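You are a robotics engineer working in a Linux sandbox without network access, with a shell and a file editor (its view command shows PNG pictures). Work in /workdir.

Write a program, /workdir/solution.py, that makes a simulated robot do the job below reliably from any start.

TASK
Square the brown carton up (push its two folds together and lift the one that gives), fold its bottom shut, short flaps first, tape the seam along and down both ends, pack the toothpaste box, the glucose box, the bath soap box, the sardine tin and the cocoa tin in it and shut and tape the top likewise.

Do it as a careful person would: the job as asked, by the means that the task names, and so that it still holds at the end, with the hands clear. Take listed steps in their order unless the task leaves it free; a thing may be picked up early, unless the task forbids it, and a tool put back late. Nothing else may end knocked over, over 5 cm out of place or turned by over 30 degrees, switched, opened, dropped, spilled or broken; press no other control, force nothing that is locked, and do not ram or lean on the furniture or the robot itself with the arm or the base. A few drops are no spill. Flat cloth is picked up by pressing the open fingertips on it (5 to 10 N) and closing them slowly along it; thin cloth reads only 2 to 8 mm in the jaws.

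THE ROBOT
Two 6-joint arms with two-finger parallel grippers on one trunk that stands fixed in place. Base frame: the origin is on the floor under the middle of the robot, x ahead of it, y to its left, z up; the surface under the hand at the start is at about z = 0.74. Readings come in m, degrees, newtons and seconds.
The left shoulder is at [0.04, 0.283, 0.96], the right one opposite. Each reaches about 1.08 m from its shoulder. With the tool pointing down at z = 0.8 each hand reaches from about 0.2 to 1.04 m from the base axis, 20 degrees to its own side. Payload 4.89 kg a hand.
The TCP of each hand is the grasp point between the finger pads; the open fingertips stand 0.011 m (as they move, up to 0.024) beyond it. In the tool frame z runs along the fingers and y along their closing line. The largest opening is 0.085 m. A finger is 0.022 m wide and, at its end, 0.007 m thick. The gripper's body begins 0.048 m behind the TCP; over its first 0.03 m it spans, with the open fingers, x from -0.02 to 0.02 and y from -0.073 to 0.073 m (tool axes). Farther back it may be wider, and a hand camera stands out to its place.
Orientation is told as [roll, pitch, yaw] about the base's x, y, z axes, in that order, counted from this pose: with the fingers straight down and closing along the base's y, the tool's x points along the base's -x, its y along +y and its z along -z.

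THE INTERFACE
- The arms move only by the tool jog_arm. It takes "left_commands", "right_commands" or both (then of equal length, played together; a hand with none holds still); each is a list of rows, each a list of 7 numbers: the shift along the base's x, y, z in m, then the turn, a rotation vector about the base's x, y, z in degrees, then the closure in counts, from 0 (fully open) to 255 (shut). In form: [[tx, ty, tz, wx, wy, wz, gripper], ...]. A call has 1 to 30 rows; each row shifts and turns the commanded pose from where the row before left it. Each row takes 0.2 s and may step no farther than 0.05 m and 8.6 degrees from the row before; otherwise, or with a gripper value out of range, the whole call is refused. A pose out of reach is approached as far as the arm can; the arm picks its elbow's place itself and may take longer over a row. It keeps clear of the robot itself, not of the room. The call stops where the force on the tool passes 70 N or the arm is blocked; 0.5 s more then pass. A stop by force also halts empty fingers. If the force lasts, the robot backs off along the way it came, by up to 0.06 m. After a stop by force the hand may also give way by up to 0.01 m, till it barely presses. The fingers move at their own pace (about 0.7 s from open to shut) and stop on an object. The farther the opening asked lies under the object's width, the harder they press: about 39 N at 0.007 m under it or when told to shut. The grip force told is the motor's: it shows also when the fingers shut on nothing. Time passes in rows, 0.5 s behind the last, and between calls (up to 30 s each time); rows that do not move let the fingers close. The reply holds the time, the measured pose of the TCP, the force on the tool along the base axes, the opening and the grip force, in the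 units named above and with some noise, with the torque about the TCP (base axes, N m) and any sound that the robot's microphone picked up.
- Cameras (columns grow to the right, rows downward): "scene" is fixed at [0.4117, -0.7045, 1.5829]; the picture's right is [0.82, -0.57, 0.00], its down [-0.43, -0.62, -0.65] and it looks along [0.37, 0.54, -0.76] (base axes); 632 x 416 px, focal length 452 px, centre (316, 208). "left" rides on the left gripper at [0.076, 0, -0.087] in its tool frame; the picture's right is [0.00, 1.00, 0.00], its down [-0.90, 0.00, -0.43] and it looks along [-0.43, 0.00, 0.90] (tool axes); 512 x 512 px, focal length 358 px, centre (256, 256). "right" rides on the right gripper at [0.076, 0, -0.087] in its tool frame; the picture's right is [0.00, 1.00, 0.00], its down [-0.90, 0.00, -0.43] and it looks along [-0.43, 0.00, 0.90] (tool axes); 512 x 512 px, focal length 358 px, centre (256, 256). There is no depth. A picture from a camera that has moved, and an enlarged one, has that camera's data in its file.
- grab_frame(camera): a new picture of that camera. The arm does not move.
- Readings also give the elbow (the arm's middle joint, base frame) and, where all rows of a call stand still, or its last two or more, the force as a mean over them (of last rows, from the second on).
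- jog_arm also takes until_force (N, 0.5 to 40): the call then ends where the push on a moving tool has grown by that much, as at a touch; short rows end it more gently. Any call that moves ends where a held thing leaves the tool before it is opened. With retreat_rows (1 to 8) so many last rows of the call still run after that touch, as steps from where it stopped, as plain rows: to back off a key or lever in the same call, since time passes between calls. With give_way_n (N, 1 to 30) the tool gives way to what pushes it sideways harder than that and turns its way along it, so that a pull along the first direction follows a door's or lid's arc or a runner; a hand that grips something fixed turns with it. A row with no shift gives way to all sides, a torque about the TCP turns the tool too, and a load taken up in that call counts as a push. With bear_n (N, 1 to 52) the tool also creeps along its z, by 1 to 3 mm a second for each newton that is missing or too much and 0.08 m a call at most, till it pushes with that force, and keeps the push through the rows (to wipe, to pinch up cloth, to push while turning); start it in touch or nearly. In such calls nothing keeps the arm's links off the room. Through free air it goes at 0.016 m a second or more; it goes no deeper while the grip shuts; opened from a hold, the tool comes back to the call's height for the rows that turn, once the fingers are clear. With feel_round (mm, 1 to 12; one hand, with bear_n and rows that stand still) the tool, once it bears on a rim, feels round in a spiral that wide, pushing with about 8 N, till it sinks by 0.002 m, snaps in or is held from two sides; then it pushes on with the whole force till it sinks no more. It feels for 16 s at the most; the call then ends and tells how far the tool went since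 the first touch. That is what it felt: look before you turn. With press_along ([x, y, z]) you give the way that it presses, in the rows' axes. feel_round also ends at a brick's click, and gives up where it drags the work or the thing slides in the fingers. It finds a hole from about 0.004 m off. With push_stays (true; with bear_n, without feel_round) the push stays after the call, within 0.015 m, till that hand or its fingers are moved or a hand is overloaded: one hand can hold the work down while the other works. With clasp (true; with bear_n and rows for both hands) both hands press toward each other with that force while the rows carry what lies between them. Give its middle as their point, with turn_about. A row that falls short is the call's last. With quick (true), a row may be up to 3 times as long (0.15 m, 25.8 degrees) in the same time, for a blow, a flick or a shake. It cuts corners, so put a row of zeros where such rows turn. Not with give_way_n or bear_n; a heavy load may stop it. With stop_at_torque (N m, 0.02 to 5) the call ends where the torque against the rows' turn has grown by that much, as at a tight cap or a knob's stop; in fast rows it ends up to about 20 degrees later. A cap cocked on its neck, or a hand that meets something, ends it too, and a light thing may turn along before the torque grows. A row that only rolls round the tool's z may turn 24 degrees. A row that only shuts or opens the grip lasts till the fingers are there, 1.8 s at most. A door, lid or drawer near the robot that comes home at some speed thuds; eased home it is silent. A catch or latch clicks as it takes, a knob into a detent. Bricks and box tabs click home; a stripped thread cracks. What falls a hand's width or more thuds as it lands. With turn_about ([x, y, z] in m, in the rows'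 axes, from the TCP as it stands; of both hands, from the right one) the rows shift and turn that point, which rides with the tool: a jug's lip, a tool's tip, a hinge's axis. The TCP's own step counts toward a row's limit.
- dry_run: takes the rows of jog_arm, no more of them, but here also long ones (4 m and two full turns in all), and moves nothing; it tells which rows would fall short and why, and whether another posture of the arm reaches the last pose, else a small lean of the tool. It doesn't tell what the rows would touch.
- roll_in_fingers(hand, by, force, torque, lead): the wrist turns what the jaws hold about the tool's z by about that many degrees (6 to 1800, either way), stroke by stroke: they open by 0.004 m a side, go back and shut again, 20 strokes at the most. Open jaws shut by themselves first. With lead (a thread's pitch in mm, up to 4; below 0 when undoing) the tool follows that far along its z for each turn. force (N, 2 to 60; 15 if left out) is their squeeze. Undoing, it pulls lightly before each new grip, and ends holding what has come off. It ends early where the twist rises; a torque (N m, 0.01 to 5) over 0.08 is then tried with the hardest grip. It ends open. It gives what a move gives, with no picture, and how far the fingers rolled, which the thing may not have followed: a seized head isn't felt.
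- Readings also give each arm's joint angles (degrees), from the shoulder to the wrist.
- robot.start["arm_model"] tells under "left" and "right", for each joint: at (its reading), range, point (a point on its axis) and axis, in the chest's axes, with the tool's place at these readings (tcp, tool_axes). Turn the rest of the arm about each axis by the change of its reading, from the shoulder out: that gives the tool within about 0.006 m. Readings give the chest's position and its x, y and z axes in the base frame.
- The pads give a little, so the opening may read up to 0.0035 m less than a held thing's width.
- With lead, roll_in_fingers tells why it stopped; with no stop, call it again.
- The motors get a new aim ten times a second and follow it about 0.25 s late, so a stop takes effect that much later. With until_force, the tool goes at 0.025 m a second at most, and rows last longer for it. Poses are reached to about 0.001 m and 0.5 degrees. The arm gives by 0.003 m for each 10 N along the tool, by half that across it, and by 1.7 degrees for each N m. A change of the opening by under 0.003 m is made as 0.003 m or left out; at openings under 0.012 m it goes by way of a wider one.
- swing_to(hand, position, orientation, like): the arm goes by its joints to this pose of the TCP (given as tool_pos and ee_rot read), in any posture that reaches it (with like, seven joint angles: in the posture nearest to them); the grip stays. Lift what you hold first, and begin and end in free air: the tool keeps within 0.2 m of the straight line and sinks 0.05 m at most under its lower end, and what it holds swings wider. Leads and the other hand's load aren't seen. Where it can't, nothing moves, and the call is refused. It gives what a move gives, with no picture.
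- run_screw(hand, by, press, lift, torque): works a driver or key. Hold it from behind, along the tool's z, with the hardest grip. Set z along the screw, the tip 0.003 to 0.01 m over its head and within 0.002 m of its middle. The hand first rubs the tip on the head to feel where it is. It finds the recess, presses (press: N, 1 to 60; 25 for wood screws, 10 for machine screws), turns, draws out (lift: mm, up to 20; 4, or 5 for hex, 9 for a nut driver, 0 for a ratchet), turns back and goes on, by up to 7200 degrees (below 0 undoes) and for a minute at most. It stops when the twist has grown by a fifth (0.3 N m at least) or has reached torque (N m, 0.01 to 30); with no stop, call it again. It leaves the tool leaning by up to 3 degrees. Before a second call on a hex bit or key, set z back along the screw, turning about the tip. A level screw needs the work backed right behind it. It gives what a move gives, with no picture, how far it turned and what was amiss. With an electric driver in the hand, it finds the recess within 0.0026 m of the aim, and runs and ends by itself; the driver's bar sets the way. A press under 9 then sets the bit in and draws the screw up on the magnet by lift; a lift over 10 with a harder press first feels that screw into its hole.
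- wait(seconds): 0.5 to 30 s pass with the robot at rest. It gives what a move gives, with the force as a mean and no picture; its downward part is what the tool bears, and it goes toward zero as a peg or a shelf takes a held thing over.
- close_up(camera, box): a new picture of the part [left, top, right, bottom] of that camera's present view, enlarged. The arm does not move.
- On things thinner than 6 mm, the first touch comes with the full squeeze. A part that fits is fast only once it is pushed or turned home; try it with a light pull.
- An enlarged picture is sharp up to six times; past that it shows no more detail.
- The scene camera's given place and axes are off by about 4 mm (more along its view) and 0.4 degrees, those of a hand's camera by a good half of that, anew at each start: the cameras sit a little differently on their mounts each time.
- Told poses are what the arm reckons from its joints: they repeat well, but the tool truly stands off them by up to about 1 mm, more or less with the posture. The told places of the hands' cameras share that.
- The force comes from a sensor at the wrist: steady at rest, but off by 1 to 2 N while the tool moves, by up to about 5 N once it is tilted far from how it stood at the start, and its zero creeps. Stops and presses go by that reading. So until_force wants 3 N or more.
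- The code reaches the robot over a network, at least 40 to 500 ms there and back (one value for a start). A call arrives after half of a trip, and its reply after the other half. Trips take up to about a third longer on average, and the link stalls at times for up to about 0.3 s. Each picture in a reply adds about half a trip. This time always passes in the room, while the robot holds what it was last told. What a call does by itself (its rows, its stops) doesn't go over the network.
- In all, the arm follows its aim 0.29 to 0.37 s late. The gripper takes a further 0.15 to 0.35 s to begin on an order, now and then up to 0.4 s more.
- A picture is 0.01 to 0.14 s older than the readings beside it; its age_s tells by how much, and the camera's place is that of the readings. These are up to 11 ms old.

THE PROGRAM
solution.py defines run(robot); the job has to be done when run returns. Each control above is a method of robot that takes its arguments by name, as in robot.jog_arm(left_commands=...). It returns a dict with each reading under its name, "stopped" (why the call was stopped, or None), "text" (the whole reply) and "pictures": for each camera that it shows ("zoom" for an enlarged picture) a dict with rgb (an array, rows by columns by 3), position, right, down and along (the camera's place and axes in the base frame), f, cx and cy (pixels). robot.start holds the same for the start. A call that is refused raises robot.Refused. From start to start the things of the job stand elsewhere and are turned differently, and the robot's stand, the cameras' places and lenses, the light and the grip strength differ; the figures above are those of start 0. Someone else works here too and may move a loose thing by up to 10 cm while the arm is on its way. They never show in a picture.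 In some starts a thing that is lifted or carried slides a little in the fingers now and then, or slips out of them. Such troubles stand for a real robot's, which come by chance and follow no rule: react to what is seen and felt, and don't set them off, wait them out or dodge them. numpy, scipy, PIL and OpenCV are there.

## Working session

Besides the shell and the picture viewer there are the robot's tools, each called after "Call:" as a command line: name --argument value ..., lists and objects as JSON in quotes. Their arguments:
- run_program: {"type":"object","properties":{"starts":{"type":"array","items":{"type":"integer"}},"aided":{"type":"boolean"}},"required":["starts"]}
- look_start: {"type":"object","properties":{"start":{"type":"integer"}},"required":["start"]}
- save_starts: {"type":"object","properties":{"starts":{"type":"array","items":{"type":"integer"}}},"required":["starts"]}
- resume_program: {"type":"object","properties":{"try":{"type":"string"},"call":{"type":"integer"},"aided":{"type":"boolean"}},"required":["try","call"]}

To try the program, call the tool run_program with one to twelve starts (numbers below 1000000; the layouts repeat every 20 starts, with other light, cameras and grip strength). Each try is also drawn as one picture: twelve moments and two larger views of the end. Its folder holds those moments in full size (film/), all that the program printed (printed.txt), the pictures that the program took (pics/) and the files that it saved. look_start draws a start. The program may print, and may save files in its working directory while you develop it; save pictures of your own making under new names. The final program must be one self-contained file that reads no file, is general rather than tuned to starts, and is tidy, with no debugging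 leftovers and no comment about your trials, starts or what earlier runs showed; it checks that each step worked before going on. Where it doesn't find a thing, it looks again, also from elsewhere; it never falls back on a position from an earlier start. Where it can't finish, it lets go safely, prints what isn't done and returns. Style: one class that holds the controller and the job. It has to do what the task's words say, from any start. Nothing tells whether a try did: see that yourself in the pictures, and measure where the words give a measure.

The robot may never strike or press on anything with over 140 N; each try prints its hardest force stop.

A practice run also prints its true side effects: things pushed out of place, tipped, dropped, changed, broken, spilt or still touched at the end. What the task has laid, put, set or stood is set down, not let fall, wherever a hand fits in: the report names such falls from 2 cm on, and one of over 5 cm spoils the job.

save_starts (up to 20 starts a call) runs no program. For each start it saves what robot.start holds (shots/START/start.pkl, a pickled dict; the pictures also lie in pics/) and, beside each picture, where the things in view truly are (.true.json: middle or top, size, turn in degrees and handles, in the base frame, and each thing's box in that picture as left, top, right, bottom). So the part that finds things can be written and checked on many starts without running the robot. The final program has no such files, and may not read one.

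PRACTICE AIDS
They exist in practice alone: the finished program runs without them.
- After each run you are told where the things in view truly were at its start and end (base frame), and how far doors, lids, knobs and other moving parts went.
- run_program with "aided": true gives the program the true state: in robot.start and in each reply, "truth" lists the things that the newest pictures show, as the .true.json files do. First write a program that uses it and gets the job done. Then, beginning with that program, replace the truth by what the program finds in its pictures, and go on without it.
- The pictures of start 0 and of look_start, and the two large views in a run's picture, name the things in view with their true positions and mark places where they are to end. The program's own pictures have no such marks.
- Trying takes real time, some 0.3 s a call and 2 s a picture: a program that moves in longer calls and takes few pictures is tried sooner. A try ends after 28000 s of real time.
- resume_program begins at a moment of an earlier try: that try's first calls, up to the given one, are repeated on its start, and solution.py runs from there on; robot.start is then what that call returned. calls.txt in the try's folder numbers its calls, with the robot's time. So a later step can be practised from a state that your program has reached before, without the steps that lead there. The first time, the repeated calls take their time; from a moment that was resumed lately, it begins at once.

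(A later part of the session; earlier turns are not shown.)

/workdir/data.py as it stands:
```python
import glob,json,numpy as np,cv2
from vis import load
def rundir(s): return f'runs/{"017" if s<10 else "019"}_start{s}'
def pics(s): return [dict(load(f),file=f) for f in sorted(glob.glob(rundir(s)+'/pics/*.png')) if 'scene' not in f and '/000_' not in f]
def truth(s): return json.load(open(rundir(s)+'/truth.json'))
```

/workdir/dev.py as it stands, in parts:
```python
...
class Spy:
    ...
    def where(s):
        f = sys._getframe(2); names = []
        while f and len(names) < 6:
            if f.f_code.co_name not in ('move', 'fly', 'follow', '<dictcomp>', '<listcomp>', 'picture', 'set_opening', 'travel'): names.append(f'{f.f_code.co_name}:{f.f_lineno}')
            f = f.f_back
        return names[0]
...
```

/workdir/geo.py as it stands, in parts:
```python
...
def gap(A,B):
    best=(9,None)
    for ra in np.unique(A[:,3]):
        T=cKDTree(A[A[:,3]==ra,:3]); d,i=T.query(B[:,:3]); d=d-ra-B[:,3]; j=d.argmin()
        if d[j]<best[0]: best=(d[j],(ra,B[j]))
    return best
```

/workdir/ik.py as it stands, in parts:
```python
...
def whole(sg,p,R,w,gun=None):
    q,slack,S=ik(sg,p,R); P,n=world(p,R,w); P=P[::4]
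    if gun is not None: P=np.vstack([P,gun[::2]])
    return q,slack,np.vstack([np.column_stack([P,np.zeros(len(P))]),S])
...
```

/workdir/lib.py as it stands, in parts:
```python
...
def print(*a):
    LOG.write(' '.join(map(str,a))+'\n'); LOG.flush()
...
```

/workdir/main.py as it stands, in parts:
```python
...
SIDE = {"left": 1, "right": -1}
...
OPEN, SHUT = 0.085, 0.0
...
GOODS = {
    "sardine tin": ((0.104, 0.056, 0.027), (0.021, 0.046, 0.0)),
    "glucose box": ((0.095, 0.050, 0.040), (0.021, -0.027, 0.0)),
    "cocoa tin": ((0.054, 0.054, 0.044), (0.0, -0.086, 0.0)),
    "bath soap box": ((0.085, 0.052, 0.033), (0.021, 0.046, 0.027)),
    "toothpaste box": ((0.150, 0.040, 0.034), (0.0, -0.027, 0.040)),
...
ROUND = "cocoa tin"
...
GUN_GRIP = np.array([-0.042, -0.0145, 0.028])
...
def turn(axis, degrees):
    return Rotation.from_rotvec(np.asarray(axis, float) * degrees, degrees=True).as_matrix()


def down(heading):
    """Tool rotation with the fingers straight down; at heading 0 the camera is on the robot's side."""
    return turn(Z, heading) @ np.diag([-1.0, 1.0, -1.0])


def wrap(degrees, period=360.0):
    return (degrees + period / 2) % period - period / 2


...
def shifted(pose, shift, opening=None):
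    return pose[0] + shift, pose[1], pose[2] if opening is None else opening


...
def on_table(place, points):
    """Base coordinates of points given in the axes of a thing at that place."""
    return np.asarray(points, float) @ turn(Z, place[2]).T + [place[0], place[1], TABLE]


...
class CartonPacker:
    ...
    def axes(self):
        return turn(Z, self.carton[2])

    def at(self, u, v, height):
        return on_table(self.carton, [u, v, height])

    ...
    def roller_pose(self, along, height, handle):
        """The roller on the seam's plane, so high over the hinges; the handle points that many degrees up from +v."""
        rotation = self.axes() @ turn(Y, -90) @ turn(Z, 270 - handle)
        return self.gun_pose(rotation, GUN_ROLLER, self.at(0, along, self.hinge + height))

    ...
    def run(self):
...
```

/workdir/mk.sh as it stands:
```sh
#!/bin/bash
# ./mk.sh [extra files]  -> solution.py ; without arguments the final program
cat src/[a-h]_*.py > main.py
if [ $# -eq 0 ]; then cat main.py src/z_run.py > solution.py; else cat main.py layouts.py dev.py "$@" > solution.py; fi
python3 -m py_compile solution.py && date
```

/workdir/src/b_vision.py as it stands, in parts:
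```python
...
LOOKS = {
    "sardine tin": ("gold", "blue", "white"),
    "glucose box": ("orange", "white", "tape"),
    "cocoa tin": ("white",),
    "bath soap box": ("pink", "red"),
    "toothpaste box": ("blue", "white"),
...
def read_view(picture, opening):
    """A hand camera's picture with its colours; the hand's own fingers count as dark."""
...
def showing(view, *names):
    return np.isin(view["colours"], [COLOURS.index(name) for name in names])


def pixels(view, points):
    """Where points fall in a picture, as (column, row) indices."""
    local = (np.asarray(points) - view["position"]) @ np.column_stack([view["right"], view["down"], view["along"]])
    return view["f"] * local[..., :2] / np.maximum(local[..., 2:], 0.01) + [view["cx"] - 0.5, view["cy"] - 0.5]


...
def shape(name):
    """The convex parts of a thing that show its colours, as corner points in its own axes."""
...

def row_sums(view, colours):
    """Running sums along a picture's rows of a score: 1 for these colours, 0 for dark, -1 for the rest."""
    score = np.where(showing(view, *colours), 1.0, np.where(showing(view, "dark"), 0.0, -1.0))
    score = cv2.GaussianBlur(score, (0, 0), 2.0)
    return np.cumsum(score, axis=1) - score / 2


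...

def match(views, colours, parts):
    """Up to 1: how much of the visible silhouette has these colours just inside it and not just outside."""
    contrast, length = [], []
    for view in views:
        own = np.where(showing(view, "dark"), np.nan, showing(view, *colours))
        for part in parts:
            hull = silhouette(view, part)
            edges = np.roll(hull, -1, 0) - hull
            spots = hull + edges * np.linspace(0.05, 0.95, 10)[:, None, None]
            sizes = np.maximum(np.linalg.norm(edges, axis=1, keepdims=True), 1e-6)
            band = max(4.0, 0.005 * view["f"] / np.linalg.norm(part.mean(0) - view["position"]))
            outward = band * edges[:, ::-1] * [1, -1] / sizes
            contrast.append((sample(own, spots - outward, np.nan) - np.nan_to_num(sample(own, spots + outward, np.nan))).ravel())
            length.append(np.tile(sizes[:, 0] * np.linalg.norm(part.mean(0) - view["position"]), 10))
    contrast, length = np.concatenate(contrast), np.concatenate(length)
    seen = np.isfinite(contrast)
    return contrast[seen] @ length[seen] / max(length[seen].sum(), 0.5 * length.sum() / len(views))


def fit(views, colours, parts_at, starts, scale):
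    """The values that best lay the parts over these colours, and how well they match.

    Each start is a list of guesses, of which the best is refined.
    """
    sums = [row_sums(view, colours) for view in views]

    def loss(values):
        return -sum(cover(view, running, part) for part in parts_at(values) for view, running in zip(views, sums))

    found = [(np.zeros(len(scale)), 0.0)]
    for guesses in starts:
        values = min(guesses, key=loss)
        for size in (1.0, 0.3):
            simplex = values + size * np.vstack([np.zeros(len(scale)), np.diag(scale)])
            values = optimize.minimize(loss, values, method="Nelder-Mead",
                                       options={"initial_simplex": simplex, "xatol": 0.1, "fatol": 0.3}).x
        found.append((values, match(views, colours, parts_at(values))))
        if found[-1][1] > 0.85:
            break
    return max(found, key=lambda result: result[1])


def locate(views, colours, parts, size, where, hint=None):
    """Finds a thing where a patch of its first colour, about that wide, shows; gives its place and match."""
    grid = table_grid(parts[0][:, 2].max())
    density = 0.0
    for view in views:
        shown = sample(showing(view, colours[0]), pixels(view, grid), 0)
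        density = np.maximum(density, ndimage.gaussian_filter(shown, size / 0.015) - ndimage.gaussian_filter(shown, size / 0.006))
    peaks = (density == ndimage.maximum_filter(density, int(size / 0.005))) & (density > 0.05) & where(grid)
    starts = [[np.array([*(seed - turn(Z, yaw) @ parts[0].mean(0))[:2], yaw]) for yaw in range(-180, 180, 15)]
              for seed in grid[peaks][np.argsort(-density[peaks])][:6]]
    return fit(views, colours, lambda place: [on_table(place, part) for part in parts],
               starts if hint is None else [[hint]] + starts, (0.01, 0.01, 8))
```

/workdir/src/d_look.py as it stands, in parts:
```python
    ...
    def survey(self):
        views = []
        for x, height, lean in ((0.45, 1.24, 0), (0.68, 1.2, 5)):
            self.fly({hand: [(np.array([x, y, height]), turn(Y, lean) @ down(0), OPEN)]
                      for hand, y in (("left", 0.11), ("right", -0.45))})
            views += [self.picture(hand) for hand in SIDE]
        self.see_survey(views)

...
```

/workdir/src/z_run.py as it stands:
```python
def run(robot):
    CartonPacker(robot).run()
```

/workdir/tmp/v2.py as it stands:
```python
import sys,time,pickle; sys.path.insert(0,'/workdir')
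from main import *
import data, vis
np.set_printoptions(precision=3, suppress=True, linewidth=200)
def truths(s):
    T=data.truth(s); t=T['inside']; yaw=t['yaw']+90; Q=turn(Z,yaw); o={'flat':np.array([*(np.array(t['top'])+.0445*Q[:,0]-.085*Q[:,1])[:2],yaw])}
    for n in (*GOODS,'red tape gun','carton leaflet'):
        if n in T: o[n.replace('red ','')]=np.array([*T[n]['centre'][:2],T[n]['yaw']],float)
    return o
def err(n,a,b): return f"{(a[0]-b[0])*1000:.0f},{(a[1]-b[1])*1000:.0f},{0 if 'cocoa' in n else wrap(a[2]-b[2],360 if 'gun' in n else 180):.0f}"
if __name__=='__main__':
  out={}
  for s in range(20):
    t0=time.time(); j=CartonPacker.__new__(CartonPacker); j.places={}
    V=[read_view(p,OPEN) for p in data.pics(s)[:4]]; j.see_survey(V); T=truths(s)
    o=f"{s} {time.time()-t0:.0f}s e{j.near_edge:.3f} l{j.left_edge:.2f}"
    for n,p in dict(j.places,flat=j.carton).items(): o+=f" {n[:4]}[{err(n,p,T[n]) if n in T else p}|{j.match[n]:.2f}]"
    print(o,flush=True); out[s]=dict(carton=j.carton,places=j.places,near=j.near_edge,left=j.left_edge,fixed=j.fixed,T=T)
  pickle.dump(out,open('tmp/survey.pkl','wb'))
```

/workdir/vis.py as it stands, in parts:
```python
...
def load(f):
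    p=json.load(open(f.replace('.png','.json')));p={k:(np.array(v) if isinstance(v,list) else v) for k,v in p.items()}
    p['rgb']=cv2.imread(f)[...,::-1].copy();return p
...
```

```bash
cd /workdir && python3 - <<'EOF'
f='src/b_vision.py'; t=open(f).read()
t=t.replace('''def row_sums(view, colours):
    """Running sums along a picture's rows of a score: 1 for these colours, 0 for dark, -1 for the rest."""
    score = np.where(showing(view, *colours), 1.0, np.where(showing(view, "dark"), 0.0, -1.0))
    score = cv2.GaussianBlur(score, (0, 0), 2.0)
''','''def own_pixels(view, colours):
    """1 where a picture shows these colours or small print within them, nan where it is dark, else 0."""
    own = showing(view, *colours)
    patches = ndimage.label(~own)[0]
    own |= (np.bincount(patches.ravel()) < 600)[patches]
    return np.where(own, 1.0, np.where(showing(view, "dark"), np.nan, 0.0))


def row_sums(own):
    """Running sums along the rows of a score that is 1 on own pixels, 0 on dark ones and -1 on the rest."""
    score = cv2.GaussianBlur(np.nan_to_num(2 * own - 1), (0, 0), 2.0)
''')
t=t.replace('''def match(views, colours, parts):
    """Up to 1: how much of the visible silhouette has these colours just inside it and not just outside."""''','''def match(views, owns, parts):
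    """Up to 1: how much of the visible silhouette has own pixels just inside it and none just outside."""''')
t=t.replace('''    for view in views:
        own = np.where(showing(view, "dark"), np.nan, showing(view, *colours))
''','''    for view, own in zip(views, owns):
''')
t=t.replace("    sums = [row_sums(view, colours) for view in views]\n","    owns = [own_pixels(view, colours) for view in views]\n    sums = [row_sums(own) for own in owns]\n")
t=t.replace("match(views, colours, parts_at","match(views, owns, parts_at")
t=t.replace("pixels(view, grid), 0)\n        density","pixels(view, grid), 0) * where(grid)\n        density")
t=t.replace(" & (density > 0.05) & where(grid)"," & (density > 0.05)")
open(f,'w').write(t)
EOF
./mk.sh; python3 tmp/v2.py | cut -c1-200; cat > tmp/v4.py <<'EOF'
import sys; sys.path.insert(0,'/workdir/tmp')
from v2 import *
S=pickle.load(open('tmp/survey.pkl','rb'))
for s in range(10,20):
    o=str(s); T=S[s]['T']
    for p in data.pics(s)[4:]:
        v=read_view(p,OPEN); c=p['position']+p['along']*(p['position'][2]-.77)/-p['along'][2]
        n=min([k for k in T if k in LOOKS],key=lambda k:np.hypot(*(T[k][:2]-c[:2])))
        t0=time.time(); pl,m=locate([v],LOOKS[n],shape(n),.05,lambda g:g[...,0]>S[s]['near'],S[s]['places'][n]); o+=f" {n[:4]}[{err(n,pl,T[n])}|{m:.2f}]"
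    print(o,f'{time.time()-t0:.2f}s')
EOF
python3 tmp/v4.py
```

```text
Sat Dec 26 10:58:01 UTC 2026
0 2s e0.510 l0.40 tape[[ 0.848 -0.631  3.985]|0.97] sard[4,-3,0|1.00] gluc[7,-1,-2|0.78] coco[3,-3,0|1.00] bath[4,-2,-0|0.99] toot[4,-1,1|0.99] flat[3,-3,-0|0.92]
1 2s e0.455 l0.45 tape[[  0.799  -0.558 -10.022]|0.99] sard[2,1,-0|1.00] gluc[5,-1,-0|0.71] coco[1,1,0|1.00] bath[2,2,-0|1.00] toot[2,-0,-0|1.00] flat[0,-1,0|0.96]
2 2s e0.360 l0.30 tape[-2,-2,0|0.96] sard[-0,2,0|1.00] gluc[1,-0,-1|0.80] coco[-0,2,0|0.99] bath[1,2,0|0.94] toot[-0,3,-0|1.00] flat[-0,-0,0|0.99]
3 2s e0.360 l0.35 tape[-2,-2,1|0.93] sard[-1,3,0|1.00] gluc[-3,-1,-0|0.78] coco[-3,1,0|0.97] bath[-3,1,0|0.98] toot[-1,3,0|1.00] flat[-2,-2,0|0.95]
4 3s e0.360 l0.45 tape[-0,-3,0|0.93] sard[0,-1,0|1.00] gluc[-0,1,0|0.76] coco[2,-2,0|1.00] bath[0,-0,1|0.93] toot[1,-1,-0|1.00] flat[-1,-0,-0|0.98]
5 2s e0.460 l0.45 tape[[ 0.734 -0.551  9.371]|0.97] sard[-0,-0,1|1.00] gluc[3,4,1|0.80] coco[1,3,0|1.00] bath[2,2,1|1.00] toot[3,1,-0|1.00] flat[3,1,0|0.98]
6 3s e0.460 l0.45 tape[1,-1,1|0.99] sard[1,-0,0|1.00] gluc[3,-2,1|0.56] coco[1,-2,0|1.00] bath[2,-1,0|1.00] toot[4,-0,-1|1.00] flat[2,0,0|0.96]
7 2s e0.405 l0.30 tape[[ 0.62  -0.707 10.026]|0.94] sard[3,-4,-0|1.00] gluc[4,-4,-2|0.70] coco[5,-3,0|0.98] bath[2,-2,0|1.00] toot[4,-3,-0|0.98] flat[-2,-4,-1|0.95]
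8 2s e0.505 l0.41 tape[0,-1,1|0.92] sard[-2,4,1|1.00] gluc[-2,5,0|0.77] coco[-2,5,0|1.00] bath[-1,4,-0|1.00] toot[-1,5,0|1.00] flat[-0,1,0|0.93]
9 2s e0.460 l0.45 tape[-1,-2,1|0.95] sard[2,2,0|1.00] gluc[3,-0,0|0.76] coco[3,2,0|0.93] bath[3,2,0|1.00] toot[2,2,1|1.00] flat[-0,2,-0|0.96]
10 2s e0.365 l0.40 tape[[ 0.622 -0.591 25.748]|0.94] sard[2,-2,0|1.00] gluc[-0,-1,-1|0.80] coco[1,-3,0|1.00] bath[0,-2,-0|1.00] toot[2,-2,0|1.00] flat[2,-1,1|0.99]
11 2s e0.505 l0.40 tape[[ 0.723 -0.602 10.509]|0.96] sard[-2,-4,0|1.00] gluc[0,-1,2|0.87] coco[-2,-3,0|0.97] bath[-2,-3,-0|1.00] toot[-1,-3,0|1.00] flat[-0,-2,0|0.94]
12 2s e0.460 l0.40 tape[0,-3,0|0.97] sard[1,2,-1|1.00] gluc[1,3,-0|0.73] coco[2,3,0|0.99] bath[2,3,-1|1.00] toot[0,1,-0|1.00] flat[0,0,0|0.92]
13 2s e0.415 l0.50 tape[2,-4,0|0.98] sard[3,-0,-0|1.00] gluc[4,-2,-1|0.89] coco[4,1,0|0.91] bath[3,1,1|1.00] toot[3,2,-0|1.00] flat[1,-0,-0|0.98]
14 2s e0.410 l0.40 tape[[ 0.739 -0.631 32.809]|0.98] sard[2,2,-0|1.00] gluc[1,1,1|0.74] coco[1,1,0|1.00] bath[2,2,0|0.99] toot[4,1,-0|1.00] flat[-0,1,0|0.98]
15 2s e0.460 l0.30 tape[[ 0.672 -0.703  9.715]|0.96] sard[0,-2,-0|1.00] gluc[1,-2,-0|0.79] coco[-0,-2,0|0.91] bath[1,-2,0|1.00] toot[0,-4,-0|1.00] flat[-0,-3,0|0.93]
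16 2s e0.360 l0.50 tape[3,-3,1|0.99] sard[-3,-1,-0|1.00] gluc[-1,-1,-1|0.93] coco[-2,-2,0|0.99] bath[-3,-1,-0|1.00] toot[-2,-3,-0|1.00] flat[0,-1,2|0.91]
17 2s e0.360 l0.39 tape[3,-2,0|0.95] sard[-3,-3,-1|1.00] gluc[-2,-5,-0|0.54] coco[-2,-3,0|0.98] bath[-2,-4,-2|0.99] toot[-3,-3,1|0.99] flat[-0,-1,1|0.92]
18 2s e0.460 l0.30 tape[[ 0.693 -0.67   0.334]|0.96] sard[1,1,1|1.00] gluc[1,-0,1|0.68] coco[-0,1,0|0.95] bath[1,-0,-1|1.00] toot[2,1,1|0.99] flat[0,0,-0|0.95]
19 2s e0.360 l0.45 tape[1,-5,-0|0.94] sard[-2,1,0|1.00] gluc[-0,1,1|0.86] coco[-1,0,0|1.00] bath[-1,0,0|0.97] toot[-1,3,0|0.97] flat[1,-1,0|0.94]
10 toot[-1,0,0|1.00] gluc[3,1,-1|0.85] bath[1,-0,0|1.00] sard[-1,0,-0|1.00] coco[2,0,0|0.92] 0.04s
11 toot[-1,-3,0|1.00] gluc[-1,-2,1|0.95] bath[-1,-3,-0|1.00] sard[-3,-0,0|1.00] coco[-0,-3,0|0.94] 0.05s
12 tape[3,-4,0|0.99] tape[3,-4,0|0.99] toot[2,2,-0|1.00] gluc[2,-2,0|0.96] bath[1,2,-0|1.00] sard[2,-1,0|1.00] coco[2,2,0|1.00] 0.05s
13 tape[-2,-2,0|0.99] tape[-1,-2,0|0.95] toot[2,1,-1|1.00] gluc[4,-0,-1|0.97] bath[1,3,0|1.00] sard[1,-3,-0|1.00] coco[2,1,0|1.00] 0.07s
14 toot[1,1,-1|1.00] gluc[0,-0,-0|0.99] bath[-2,1,0|1.00] sard[0,1,-0|1.00] coco[-1,1,0|1.00] 0.05s
15 toot[1,-1,-1|1.00] gluc[0,-2,1|0.96] bath[-1,-2,-0|1.00] sard[1,1,-0|1.00] coco[-3,-0,0|0.92] 0.06s
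16 tape[-4,-4,1|0.99] tape[-4,-4,1|0.99] toot[-2,-3,-0|1.00] gluc[-2,0,-1|0.99] bath[-1,-2,0|1.00] sard[-2,2,-1|1.00] coco[1,-3,0|0.92] 0.08s
17 tape[-2,1,0|0.99] tape[-2,1,0|0.99] toot[-4,1,0|1.00] gluc[-3,-2,-1|0.98] bath[-4,2,-1|1.00] sard[-0,-4,-0|1.00] coco[-4,-1,0|1.00] 0.06s
18 toot[1,2,-0|1.00] gluc[-0,1,1|0.98] bath[-2,2,-0|1.00] sard[-2,0,0|1.00] coco[1,2,0|0.90] 0.04s
19 tape[2,-3,0|0.99] tape[2,-3,0|0.99] toot[-1,3,-0|1.00] gluc[-1,1,1|0.99] bath[2,3,0|1.00] sard[-1,-1,0|1.00] coco[-1,-2,0|0.91] 0.05s
```

```bash
cd /workdir; cat > mock.py <<'EOF'
import sys,pickle,collections,numpy as np
import ik as K
import main as M
from main import *
from scipy.spatial import cKDTree
np.set_printoptions(precision=3, suppress=True, linewidth=200)
S=pickle.load(open('tmp/survey.pkl','rb'))
def where():
    f=sys._getframe(2)
    while f.f_code.co_name in('move','fly','follow','<dictcomp>','<listcomp>','set_opening','travel','jog_arm','press','roll'): f=f.f_back
    return f'{f.f_code.co_name}:{f.f_lineno}'
def sdf(B,c,A,h): q=np.abs((B[:,:3]-c)@A)-h; return np.linalg.norm(np.maximum(q,0),axis=1)+np.minimum(q.max(1),0)-B[:,3]
class Robot:
    def __init__(s,L):
        s.P={'left':(np.array([.58,.2,1.03]),down(0)),'right':(np.array([.52,-.21,1.07]),down(0))}; s.w={'left':OPEN,'right':OPEN}; s.t=0; s.L=L
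        s.start=s.read(); s.bad={}; s.j6={'left':0,'right':0}; s.calls=0; s.B={}
        F=L['fixed']; s.leaf=None
        if 'carton leaflet' in L['T']: s.leaf=L['T']['carton leaflet']+[0,0,90]
        else:
            G=F[(F[:,0]<F[:,0].min()+.03)] if len(F) else None; F=F[(F[:,1]>-.7)&(F[:,1]<.2)&(F[:,0]>L['near']+.38)]; G=F[F[:,0]<F[:,0].min()+.025]; s.leaf=np.array([F[:,0].min()+.0965,(G[:,1].min()+G[:,1].max())/2,0])
        s.leafpts=on_table(s.leaf,[(u,v,z) for z in np.linspace(0,.265,22) for u in(-.0965+z*.55,.0965-z*.1) for v in np.linspace(-.21,.21,30)]+[(u,v,z) for z in np.linspace(0,.25,15) for u in np.linspace(-.0965+z*.55,.0965,8) for v in(-.21,.21)]); s.leaft=cKDTree(s.leafpts)
    def read(s):
        r={'stopped':None,'text':'snap','time_s':s.t}
        for h,(p,R) in s.P.items(): r.update({h+'_tool_pos':p.copy(),h+'_ee_rot':Rotation.from_matrix(R@down(0).T).as_euler('xyz',degrees=True),h+'_wrist_force':[0,0,0],h+'_grip_width':s.w[h]})
        return r
    def note(s,w,k,v,lim):
        if v<lim: key=(s.job.phase,w,k); s.bad[key]=min(s.bad.get(key,9e9),v)
    def jog_arm(s,left_commands=None,right_commands=None,until_force=None):
        C={h:c for h,c in(('left',left_commands),('right',right_commands)) if c}; w=where(); n=len(next(iter(C.values()))); s.t+=.7+.2*n; s.calls+=1; j=s.job
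        assert n<=30
        for i in range(n):
            for h,c in C.items():
                r=np.array(c[i]); assert np.linalg.norm(r[:3])<=.05 and np.linalg.norm(r[3:6])<=8.6,(w,r)
                if until_force: s.t+=max(0,np.linalg.norm(r[:3])/.025-.2)/len(C)
                s.P[h]=(s.P[h][0]+r[:3],turn(r[3:6],1)@s.P[h][1]); s.w[h]=float(np.interp(r[6],[0,140,200,255],[OPEN,.038,.02,0]))
            if i%2 and i<n-1: continue
            for h in SIDE:
                if h not in C and h in s.B: continue
                p,R=s.P[h]; gun=None; held=h=='right' and j.gun_in_hand
                if held: G=R@(turn(Y,-25)@down(180)).T; gun=(K.GUN-GUN_GRIP)@G.T+p
                q,slack,B=K.whole(SIDE[h],p,R,max(s.w[h],.022 if held else 0),gun); s.B[h]=B
                if h not in C: continue
                H=h[0].upper(); s.note(w,H+' reach',slack*1000,4); s.note(w,H+' j3',164-q[2],3); s.note(w,H+' j4',q[3]+66,5); s.note(w,H+' j5',min(q[4],180-q[4]),14)
                s.j6[h]+=wrap(q[5]-s.j6[h]); s.note(w,H+' j6',175-abs(s.j6[h]),4)
                far=np.linalg.norm(B[:,:3]-p,axis=1)>.062
                if gun is not None and p[2]<.8: far&=B[:,2]>.8
                on=far&(B[:,0]+B[:,3]>s.L['near'])
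                s.note(w,H+' table',(B[on,2]-B[on,3]).min()*1000-740 if on.any() else 99,10)
                near=np.linalg.norm(B[:,:3]-p,axis=1)<.4
                s.note(w,H+' beam',sdf(B[near],np.array([.04,0,.78]),np.eye(3),np.array([.10,.5,.05])).min()*1000,5)
                s.note(w,H+' leaf',(s.leaft.query(B[:,:3],distance_upper_bound=.1)[0]-B[:,3]).min()*1000,15)
                if not j.gun_in_hand and not w.startswith(('take_gun','return_gun')):
                    s.note(w,H+' gun',(cKDTree(on_table(j.places['tape gun'],K.GUN)).query(B[:,:3],distance_upper_bound=.1)[0]-B[:,3]).min()*1000,5)
                for nme in GOODS:
                    if nme in j.places and nme!=j.current:
                        l,ww,hh=GOODS[nme][0]; k=.85 if nme==ROUND else 1; s.note(w,H+' '+nme[:4],sdf(B,on_table(j.places[nme],[0,0,hh/2]),turn(Z,j.places[nme][2]),np.array([l*k,ww*k,hh])/2).min()*1000,3)
                if j.box is not None and not w.startswith(('tip_over','fold_flaps','square_up','pinch')):
                    hu,hv,ht,hollow=j.box; d=sdf(B[far],j.at(0,0,ht/2),j.axes(),np.array([hu,hv,ht/2]))
                    if hollow: d=np.maximum(d,-sdf(B[far],j.at(0,0,ht),j.axes(),np.array([hu-.0035,hv-.0035,ht-.007]))-2*B[far,3])
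                    s.note(w,H+' carton',d.min()*1000,-8 if held and w.startswith('tape_seam') else 4)
            s.note(w,'arms',K.gap(s.B['left'],s.B['right'])[0]*1000,12) if np.linalg.norm(s.P['left'][0]-s.P['right'][0])<.5 else 0
        return s.read()
    def wait(s,seconds): s.t+=seconds; return s.read()
class Job(CartonPacker):
    phase='start'; current=None; box=None; moved=()
    def picture(s,c): s.robot.t+=.3
    def see_survey(s,v): L=s.robot.L; s.carton=L['carton'].copy(); s.places={k:v.copy() for k,v in L['places'].items()}; s.near_edge,s.left_edge,s.fixed=L['near'],L['left'],L['fixed']
    def see_carton(s,state,v):
        s.box={'flat':None,'lying':(.137,.124,.177,0),'bottom':(.089,.124,.273,1),'shut':(.089,.124,(s.hinge or 0)+.002,0),'taped':(.089,.124,.189,0),'top':(.089,.124,.191,1),'done':(.089,.124,.107,0)}[state]
        if state!='shut': s.phase=state
    def see_thing(s,n,v): pass
    def press(s,d,force,far,rest=None): g=.004+force/3000; s.move({h:[shifted(s.aim[h],g*w)] for h,w in d.items()}); s.robot.t+=2; return dict.fromkeys(d,g)
    def roll(s,path,inward,force,rest,depth):
        for st in path: s.move({'right':[shifted(s.roller_pose(*st),.002*inward)]},step=.012)
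        return .002
    def pinch_flap(s,h): s.set_opening(h,SHUT)
    def holds_gun(s): s.gun_in_hand=True; return True
    def return_gun(s): super().return_gun()
    def set_opening(s,h,o):
        super().set_opening(h,o)
        if h=='right' and o>0: s.gun_in_hand=None
    def width(s,h): return GOODS[s.current][0][1]
    def take_good(s,n,*a): s.current=n; super().take_good(n,*a)
    def approach_good(s,n,*a): s.current=None; return super().approach_good(n,*a)
    def move_good(s,n,k,st,g): s.current=n; a=s.places[n]; super().move_good(n,k,st,g); s.moved+=(f"{n[:4]}{'' if g else '-drag'}{(s.places[n]-a)[:2]}",)
    def slide_flat(s,g): s.moved+=(f'flat{g-s.carton}',); super().slide_flat(g)
    def force(s,h): w=where(); s.k=getattr(s,'k',0)+1; return (SIDE[h]*s.axes()[:,1]*(12 if np.linalg.norm(s.aim['left'][0]-s.aim['right'][0])<.275 else 0)) if w.startswith(('tip_over','<genexpr>')) else np.array([0,0,9. if s.aim['right'][0][2]<.888 else 0])
    def move(s,ways,step=.045,sweep=8.4,guard=None):
        if guard==6 and step==.005: super().move({'right':[shifted(s.aim['right'],.016*s.axes()[:,1])]}); return True
        if guard==4: ways={h:[shifted(w[-1],.008*Z)] for h,w in ways.items()}
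        return super().move(ways,step,sweep,guard)
def one(k):
    r=Robot(S[k]); j=Job(r); r.job=j
    try: j.run()
    except RuntimeError as e: print(k,'FAIL',e)
    return k,f'{k} t={r.t:.0f} calls={r.calls} edge {j.near_edge:.2f} work {j.work_place[:2]} '+' '.join(j.moved),r.bad
if __name__=='__main__':
    from multiprocessing import Pool
    ks=[int(a) for a in sys.argv[1:]] or range(20); allb=collections.defaultdict(list)
    for k,o,bad in Pool(2).imap(one,ks):
        print(o,flush=True)
        for key,v in bad.items(): allb[key].append((round(v),k))
    for key,v in sorted(allb.items(),key=lambda x:(x[0][0],int(x[0][1].split(':')[1]))): v.sort(); print(*key,len(v),' '.join(f'{a}@{k}' for a,k in v[:5]))
EOF
./mk.sh; export OMP_NUM_THREADS=1; time python3 mock.py
```

```text
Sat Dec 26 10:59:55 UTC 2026multiprocessing.pool.RemoteTraceback: 
"""
Traceback (most recent call last):
  File "/workdir/mock.py", line 94, in one
    try: j.run()
         ~~~~~^^
  File "/workdir/main.py", line 1016, in run
    self.survey()
    ~~~~~~~~~~~^^
  File "/workdir/main.py", line 441, in survey
    self.fly({hand: [(np.array([x, y, height]), turn(Y, lean) @ down(0), OPEN)]
    ~~~~~~~~^^^^^^^^^^^^^^^^^^^^^^^^^^^^^^^^^^^^^^^^^^^^^^^^^^^^^^^^^^^^^^^^^^^
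  File "/workdir/main.py", line 395, in fly
    self.move(ways, **pace)
    ~~~~~~~~~^^^^^^^^^^^^^^
  File "/workdir/mock.py", line 91, in move
    return super().move(ways,step,sweep,guard)
           ~~~~~~~~~~~~^^^^^^^^^^^^^^^^^^^^^^^
  File "/workdir/main.py", line 380, in move
    reply = self.robot.jog_arm(**part, **options)
  File "/workdir/mock.py", line 53, in jog_arm
    s.note(w,H+' gun',(cKDTree(on_table(j.places['tape gun'],K.GUN)).query(B[:,:3],distance_upper_bound=.1)[0]-B[:,3]).min()*1000,5)
                                        ~~~~~~~~^^^^^^^^^^^^
KeyError: 'tape gun'
"""

The above exception was the direct cause of the following exception:

Traceback (most recent call last):
  File "/workdir/mock.py", line 100, in <module>
    for k,o,bad in Pool(2).imap(one,ks):
                   ~~~~~~~~~~~~^^^^^^^^
KeyError: 'tape gun'

real	0m1.045s
user	0m0.822s
sys	0m0.156s
```

```bash
cd /workdir && sed -i "s/if not j.gun_in_hand and not w/if j.places and not j.gun_in_hand and not w/" mock.py; export OMP_NUM_THREADS=1; time python3 mock.py
```

```text
0 t=592 calls=259 edge 0.51 work [ 0.65 -0.14] bath[0.03 0.04] coco[0.145 0.23 ] flat[-0.04   0.04   4.288] sard-drag[-0.106  0.115]
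1 t=561 calls=242 edge 0.46 work [ 0.59 -0.2 ] flat[-0.02 -0.02  0.  ] gluc-drag[-0.044  0.066]
2 t=72 calls=39 edge 0.36 work [ 0.56 -0.04] toot[0.067 0.001] sard[-0.006  0.138] coco[0.175 0.063] bath[0.277 0.288]
3 t=561 calls=254 edge 0.36 work [ 0.56 -0.23] gluc[0.028 0.057] bath[-0.07   0.023] flat[-0.04  0.04  0.  ]
4 t=536 calls=236 edge 0.36 work [ 0.56 -0.23] flat[-0.02  0.    0.  ]
5 t=525 calls=230 edge 0.46 work [ 0.6  -0.19] 
6 t=541 calls=236 edge 0.46 work [ 0.6  -0.19] toot-drag[-0.081  0.024]
7 t=555 calls=244 edge 0.41 work [ 0.56 -0.23] gluc[-0.     0.077] bath-drag[-0.266  0.134]
8 t=563 calls=250 edge 0.51 work [ 0.64 -0.15] bath[-0.091  0.241] flat[-0.04  0.02  0.  ] toot-drag[-0.041  0.037]
9 t=521 calls=230 edge 0.46 work [ 0.59 -0.2 ] 
10 t=525 calls=230 edge 0.37 work [ 0.56 -0.23] 
11 t=554 calls=248 edge 0.51 work [ 0.64 -0.15] gluc[0.022 0.268] coco[0.173 0.03 ]
12 t=536 calls=235 edge 0.46 work [ 0.59 -0.21] toot-drag[-0.008  0.012]
13 t=534 calls=231 edge 0.42 work [ 0.56 -0.23] 
14 t=519 calls=228 edge 0.41 work [ 0.56 -0.23] 
15 t=597 calls=268 edge 0.46 work [ 0.6  -0.19] sard[-0.009  0.036] gluc[0.045 0.032] coco[0.116 0.148] flat[-0.02   0.02   8.466] toot-drag[-0.1    0.081]
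16 t=529 calls=230 edge 0.36 work [ 0.56 -0.23] 
17 t=545 calls=236 edge 0.36 work [ 0.56 -0.23] flat[ 0.   -0.04  0.  ]
18 t=24 calls=12 edge 0.46 work [ 0.6  -0.19] coco[0.007 0.266]
2 FAIL there is no free place for the glucose box
18 FAIL there is no free place for the glucose box
19 t=524 calls=231 edge 0.36 work [ 0.56 -0.23] 
bottom find_shut_carton:456 R reach 3 -26@0 -17@8 -17@11
bottom fold_flaps:682 R reach 3 -37@0 -28@8 -28@11
bottom tape_seam:794 R carton 18 -26@0 -26@1 -26@3 -26@4 -26@5
bottom tape_seam:795 R carton 18 -24@0 -24@1 -24@3 -24@4 -24@5
flat square_up:542 R gun 2 3@8 4@3
flat square_up:569 L coco 1 2@16
top find_shut_carton:456 R reach 1 -5@0
top fold_flaps:682 R reach 3 -18@0 -9@8 -9@11
top raise_gun:728 R table 18 -6@0 -6@1 -6@3 -6@4 -6@5
top tape_seam:771 R table 18 -6@0 -6@1 -6@3 -6@4 -6@5
top tape_seam:773 R table 18 -6@0 -6@1 -6@3 -6@4 -6@5
top tape_seam:774 R table 18 1@0 1@1 1@3 1@4 1@5
top tape_seam:794 R carton 18 -26@0 -26@1 -26@3 -26@4 -26@5
top tape_seam:795 R carton 18 -24@0 -24@1 -24@3 -24@4 -24@5
top approach_good:862 L reach 1 4@14
top lower_good:883 L carton 18 -15@3 -15@4 -15@7 -15@10 -15@12
top lower_good:886 L carton 18 -15@3 -15@4 -15@7 -15@10 -15@12
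real	1m30.599s
user	2m51.623s
sys	0m0.202s
```

```bash
cd /workdir; ls; ls src; wc -l src/*.py dev.py mock.py; cat mk.sh
```

```text
__pycache__
data.py
dev.py
e1.py
e10.py
e2.py
e3.py
e4.py
e5.py
e6.py
e7.py
e8.py
e9.py
flaps.py
gaps.py
geo.py
ik.py
kin.py
lib.py
main.py
mk.sh
mock.py
mont.py
pics
runs
shots
show.sh
solution.py
src
start0
tmp
vis.py
a_head.py
b_vision.py
c_motion.py
d_look.py
e_carton.py
f_tape.py
g_goods.py
h_job.py
z_run.py
  140 src/a_head.py
  181 src/b_vision.py
  111 src/c_motion.py
   73 src/d_look.py
  180 src/e_carton.py
  118 src/f_tape.py
  198 src/g_goods.py
   39 src/h_job.py
    2 src/z_run.py
   82 dev.py
  103 mock.py
 1227 total
#!/bin/bash
# ./mk.sh [extra files]  -> solution.py ; without arguments the final program
cat src/[a-h]_*.py > main.py
if [ $# -eq 0 ]; then cat main.py src/z_run.py > solution.py; else cat main.py layouts.py dev.py "$@" > solution.py; fi
python3 -m py_compile solution.py && date
```

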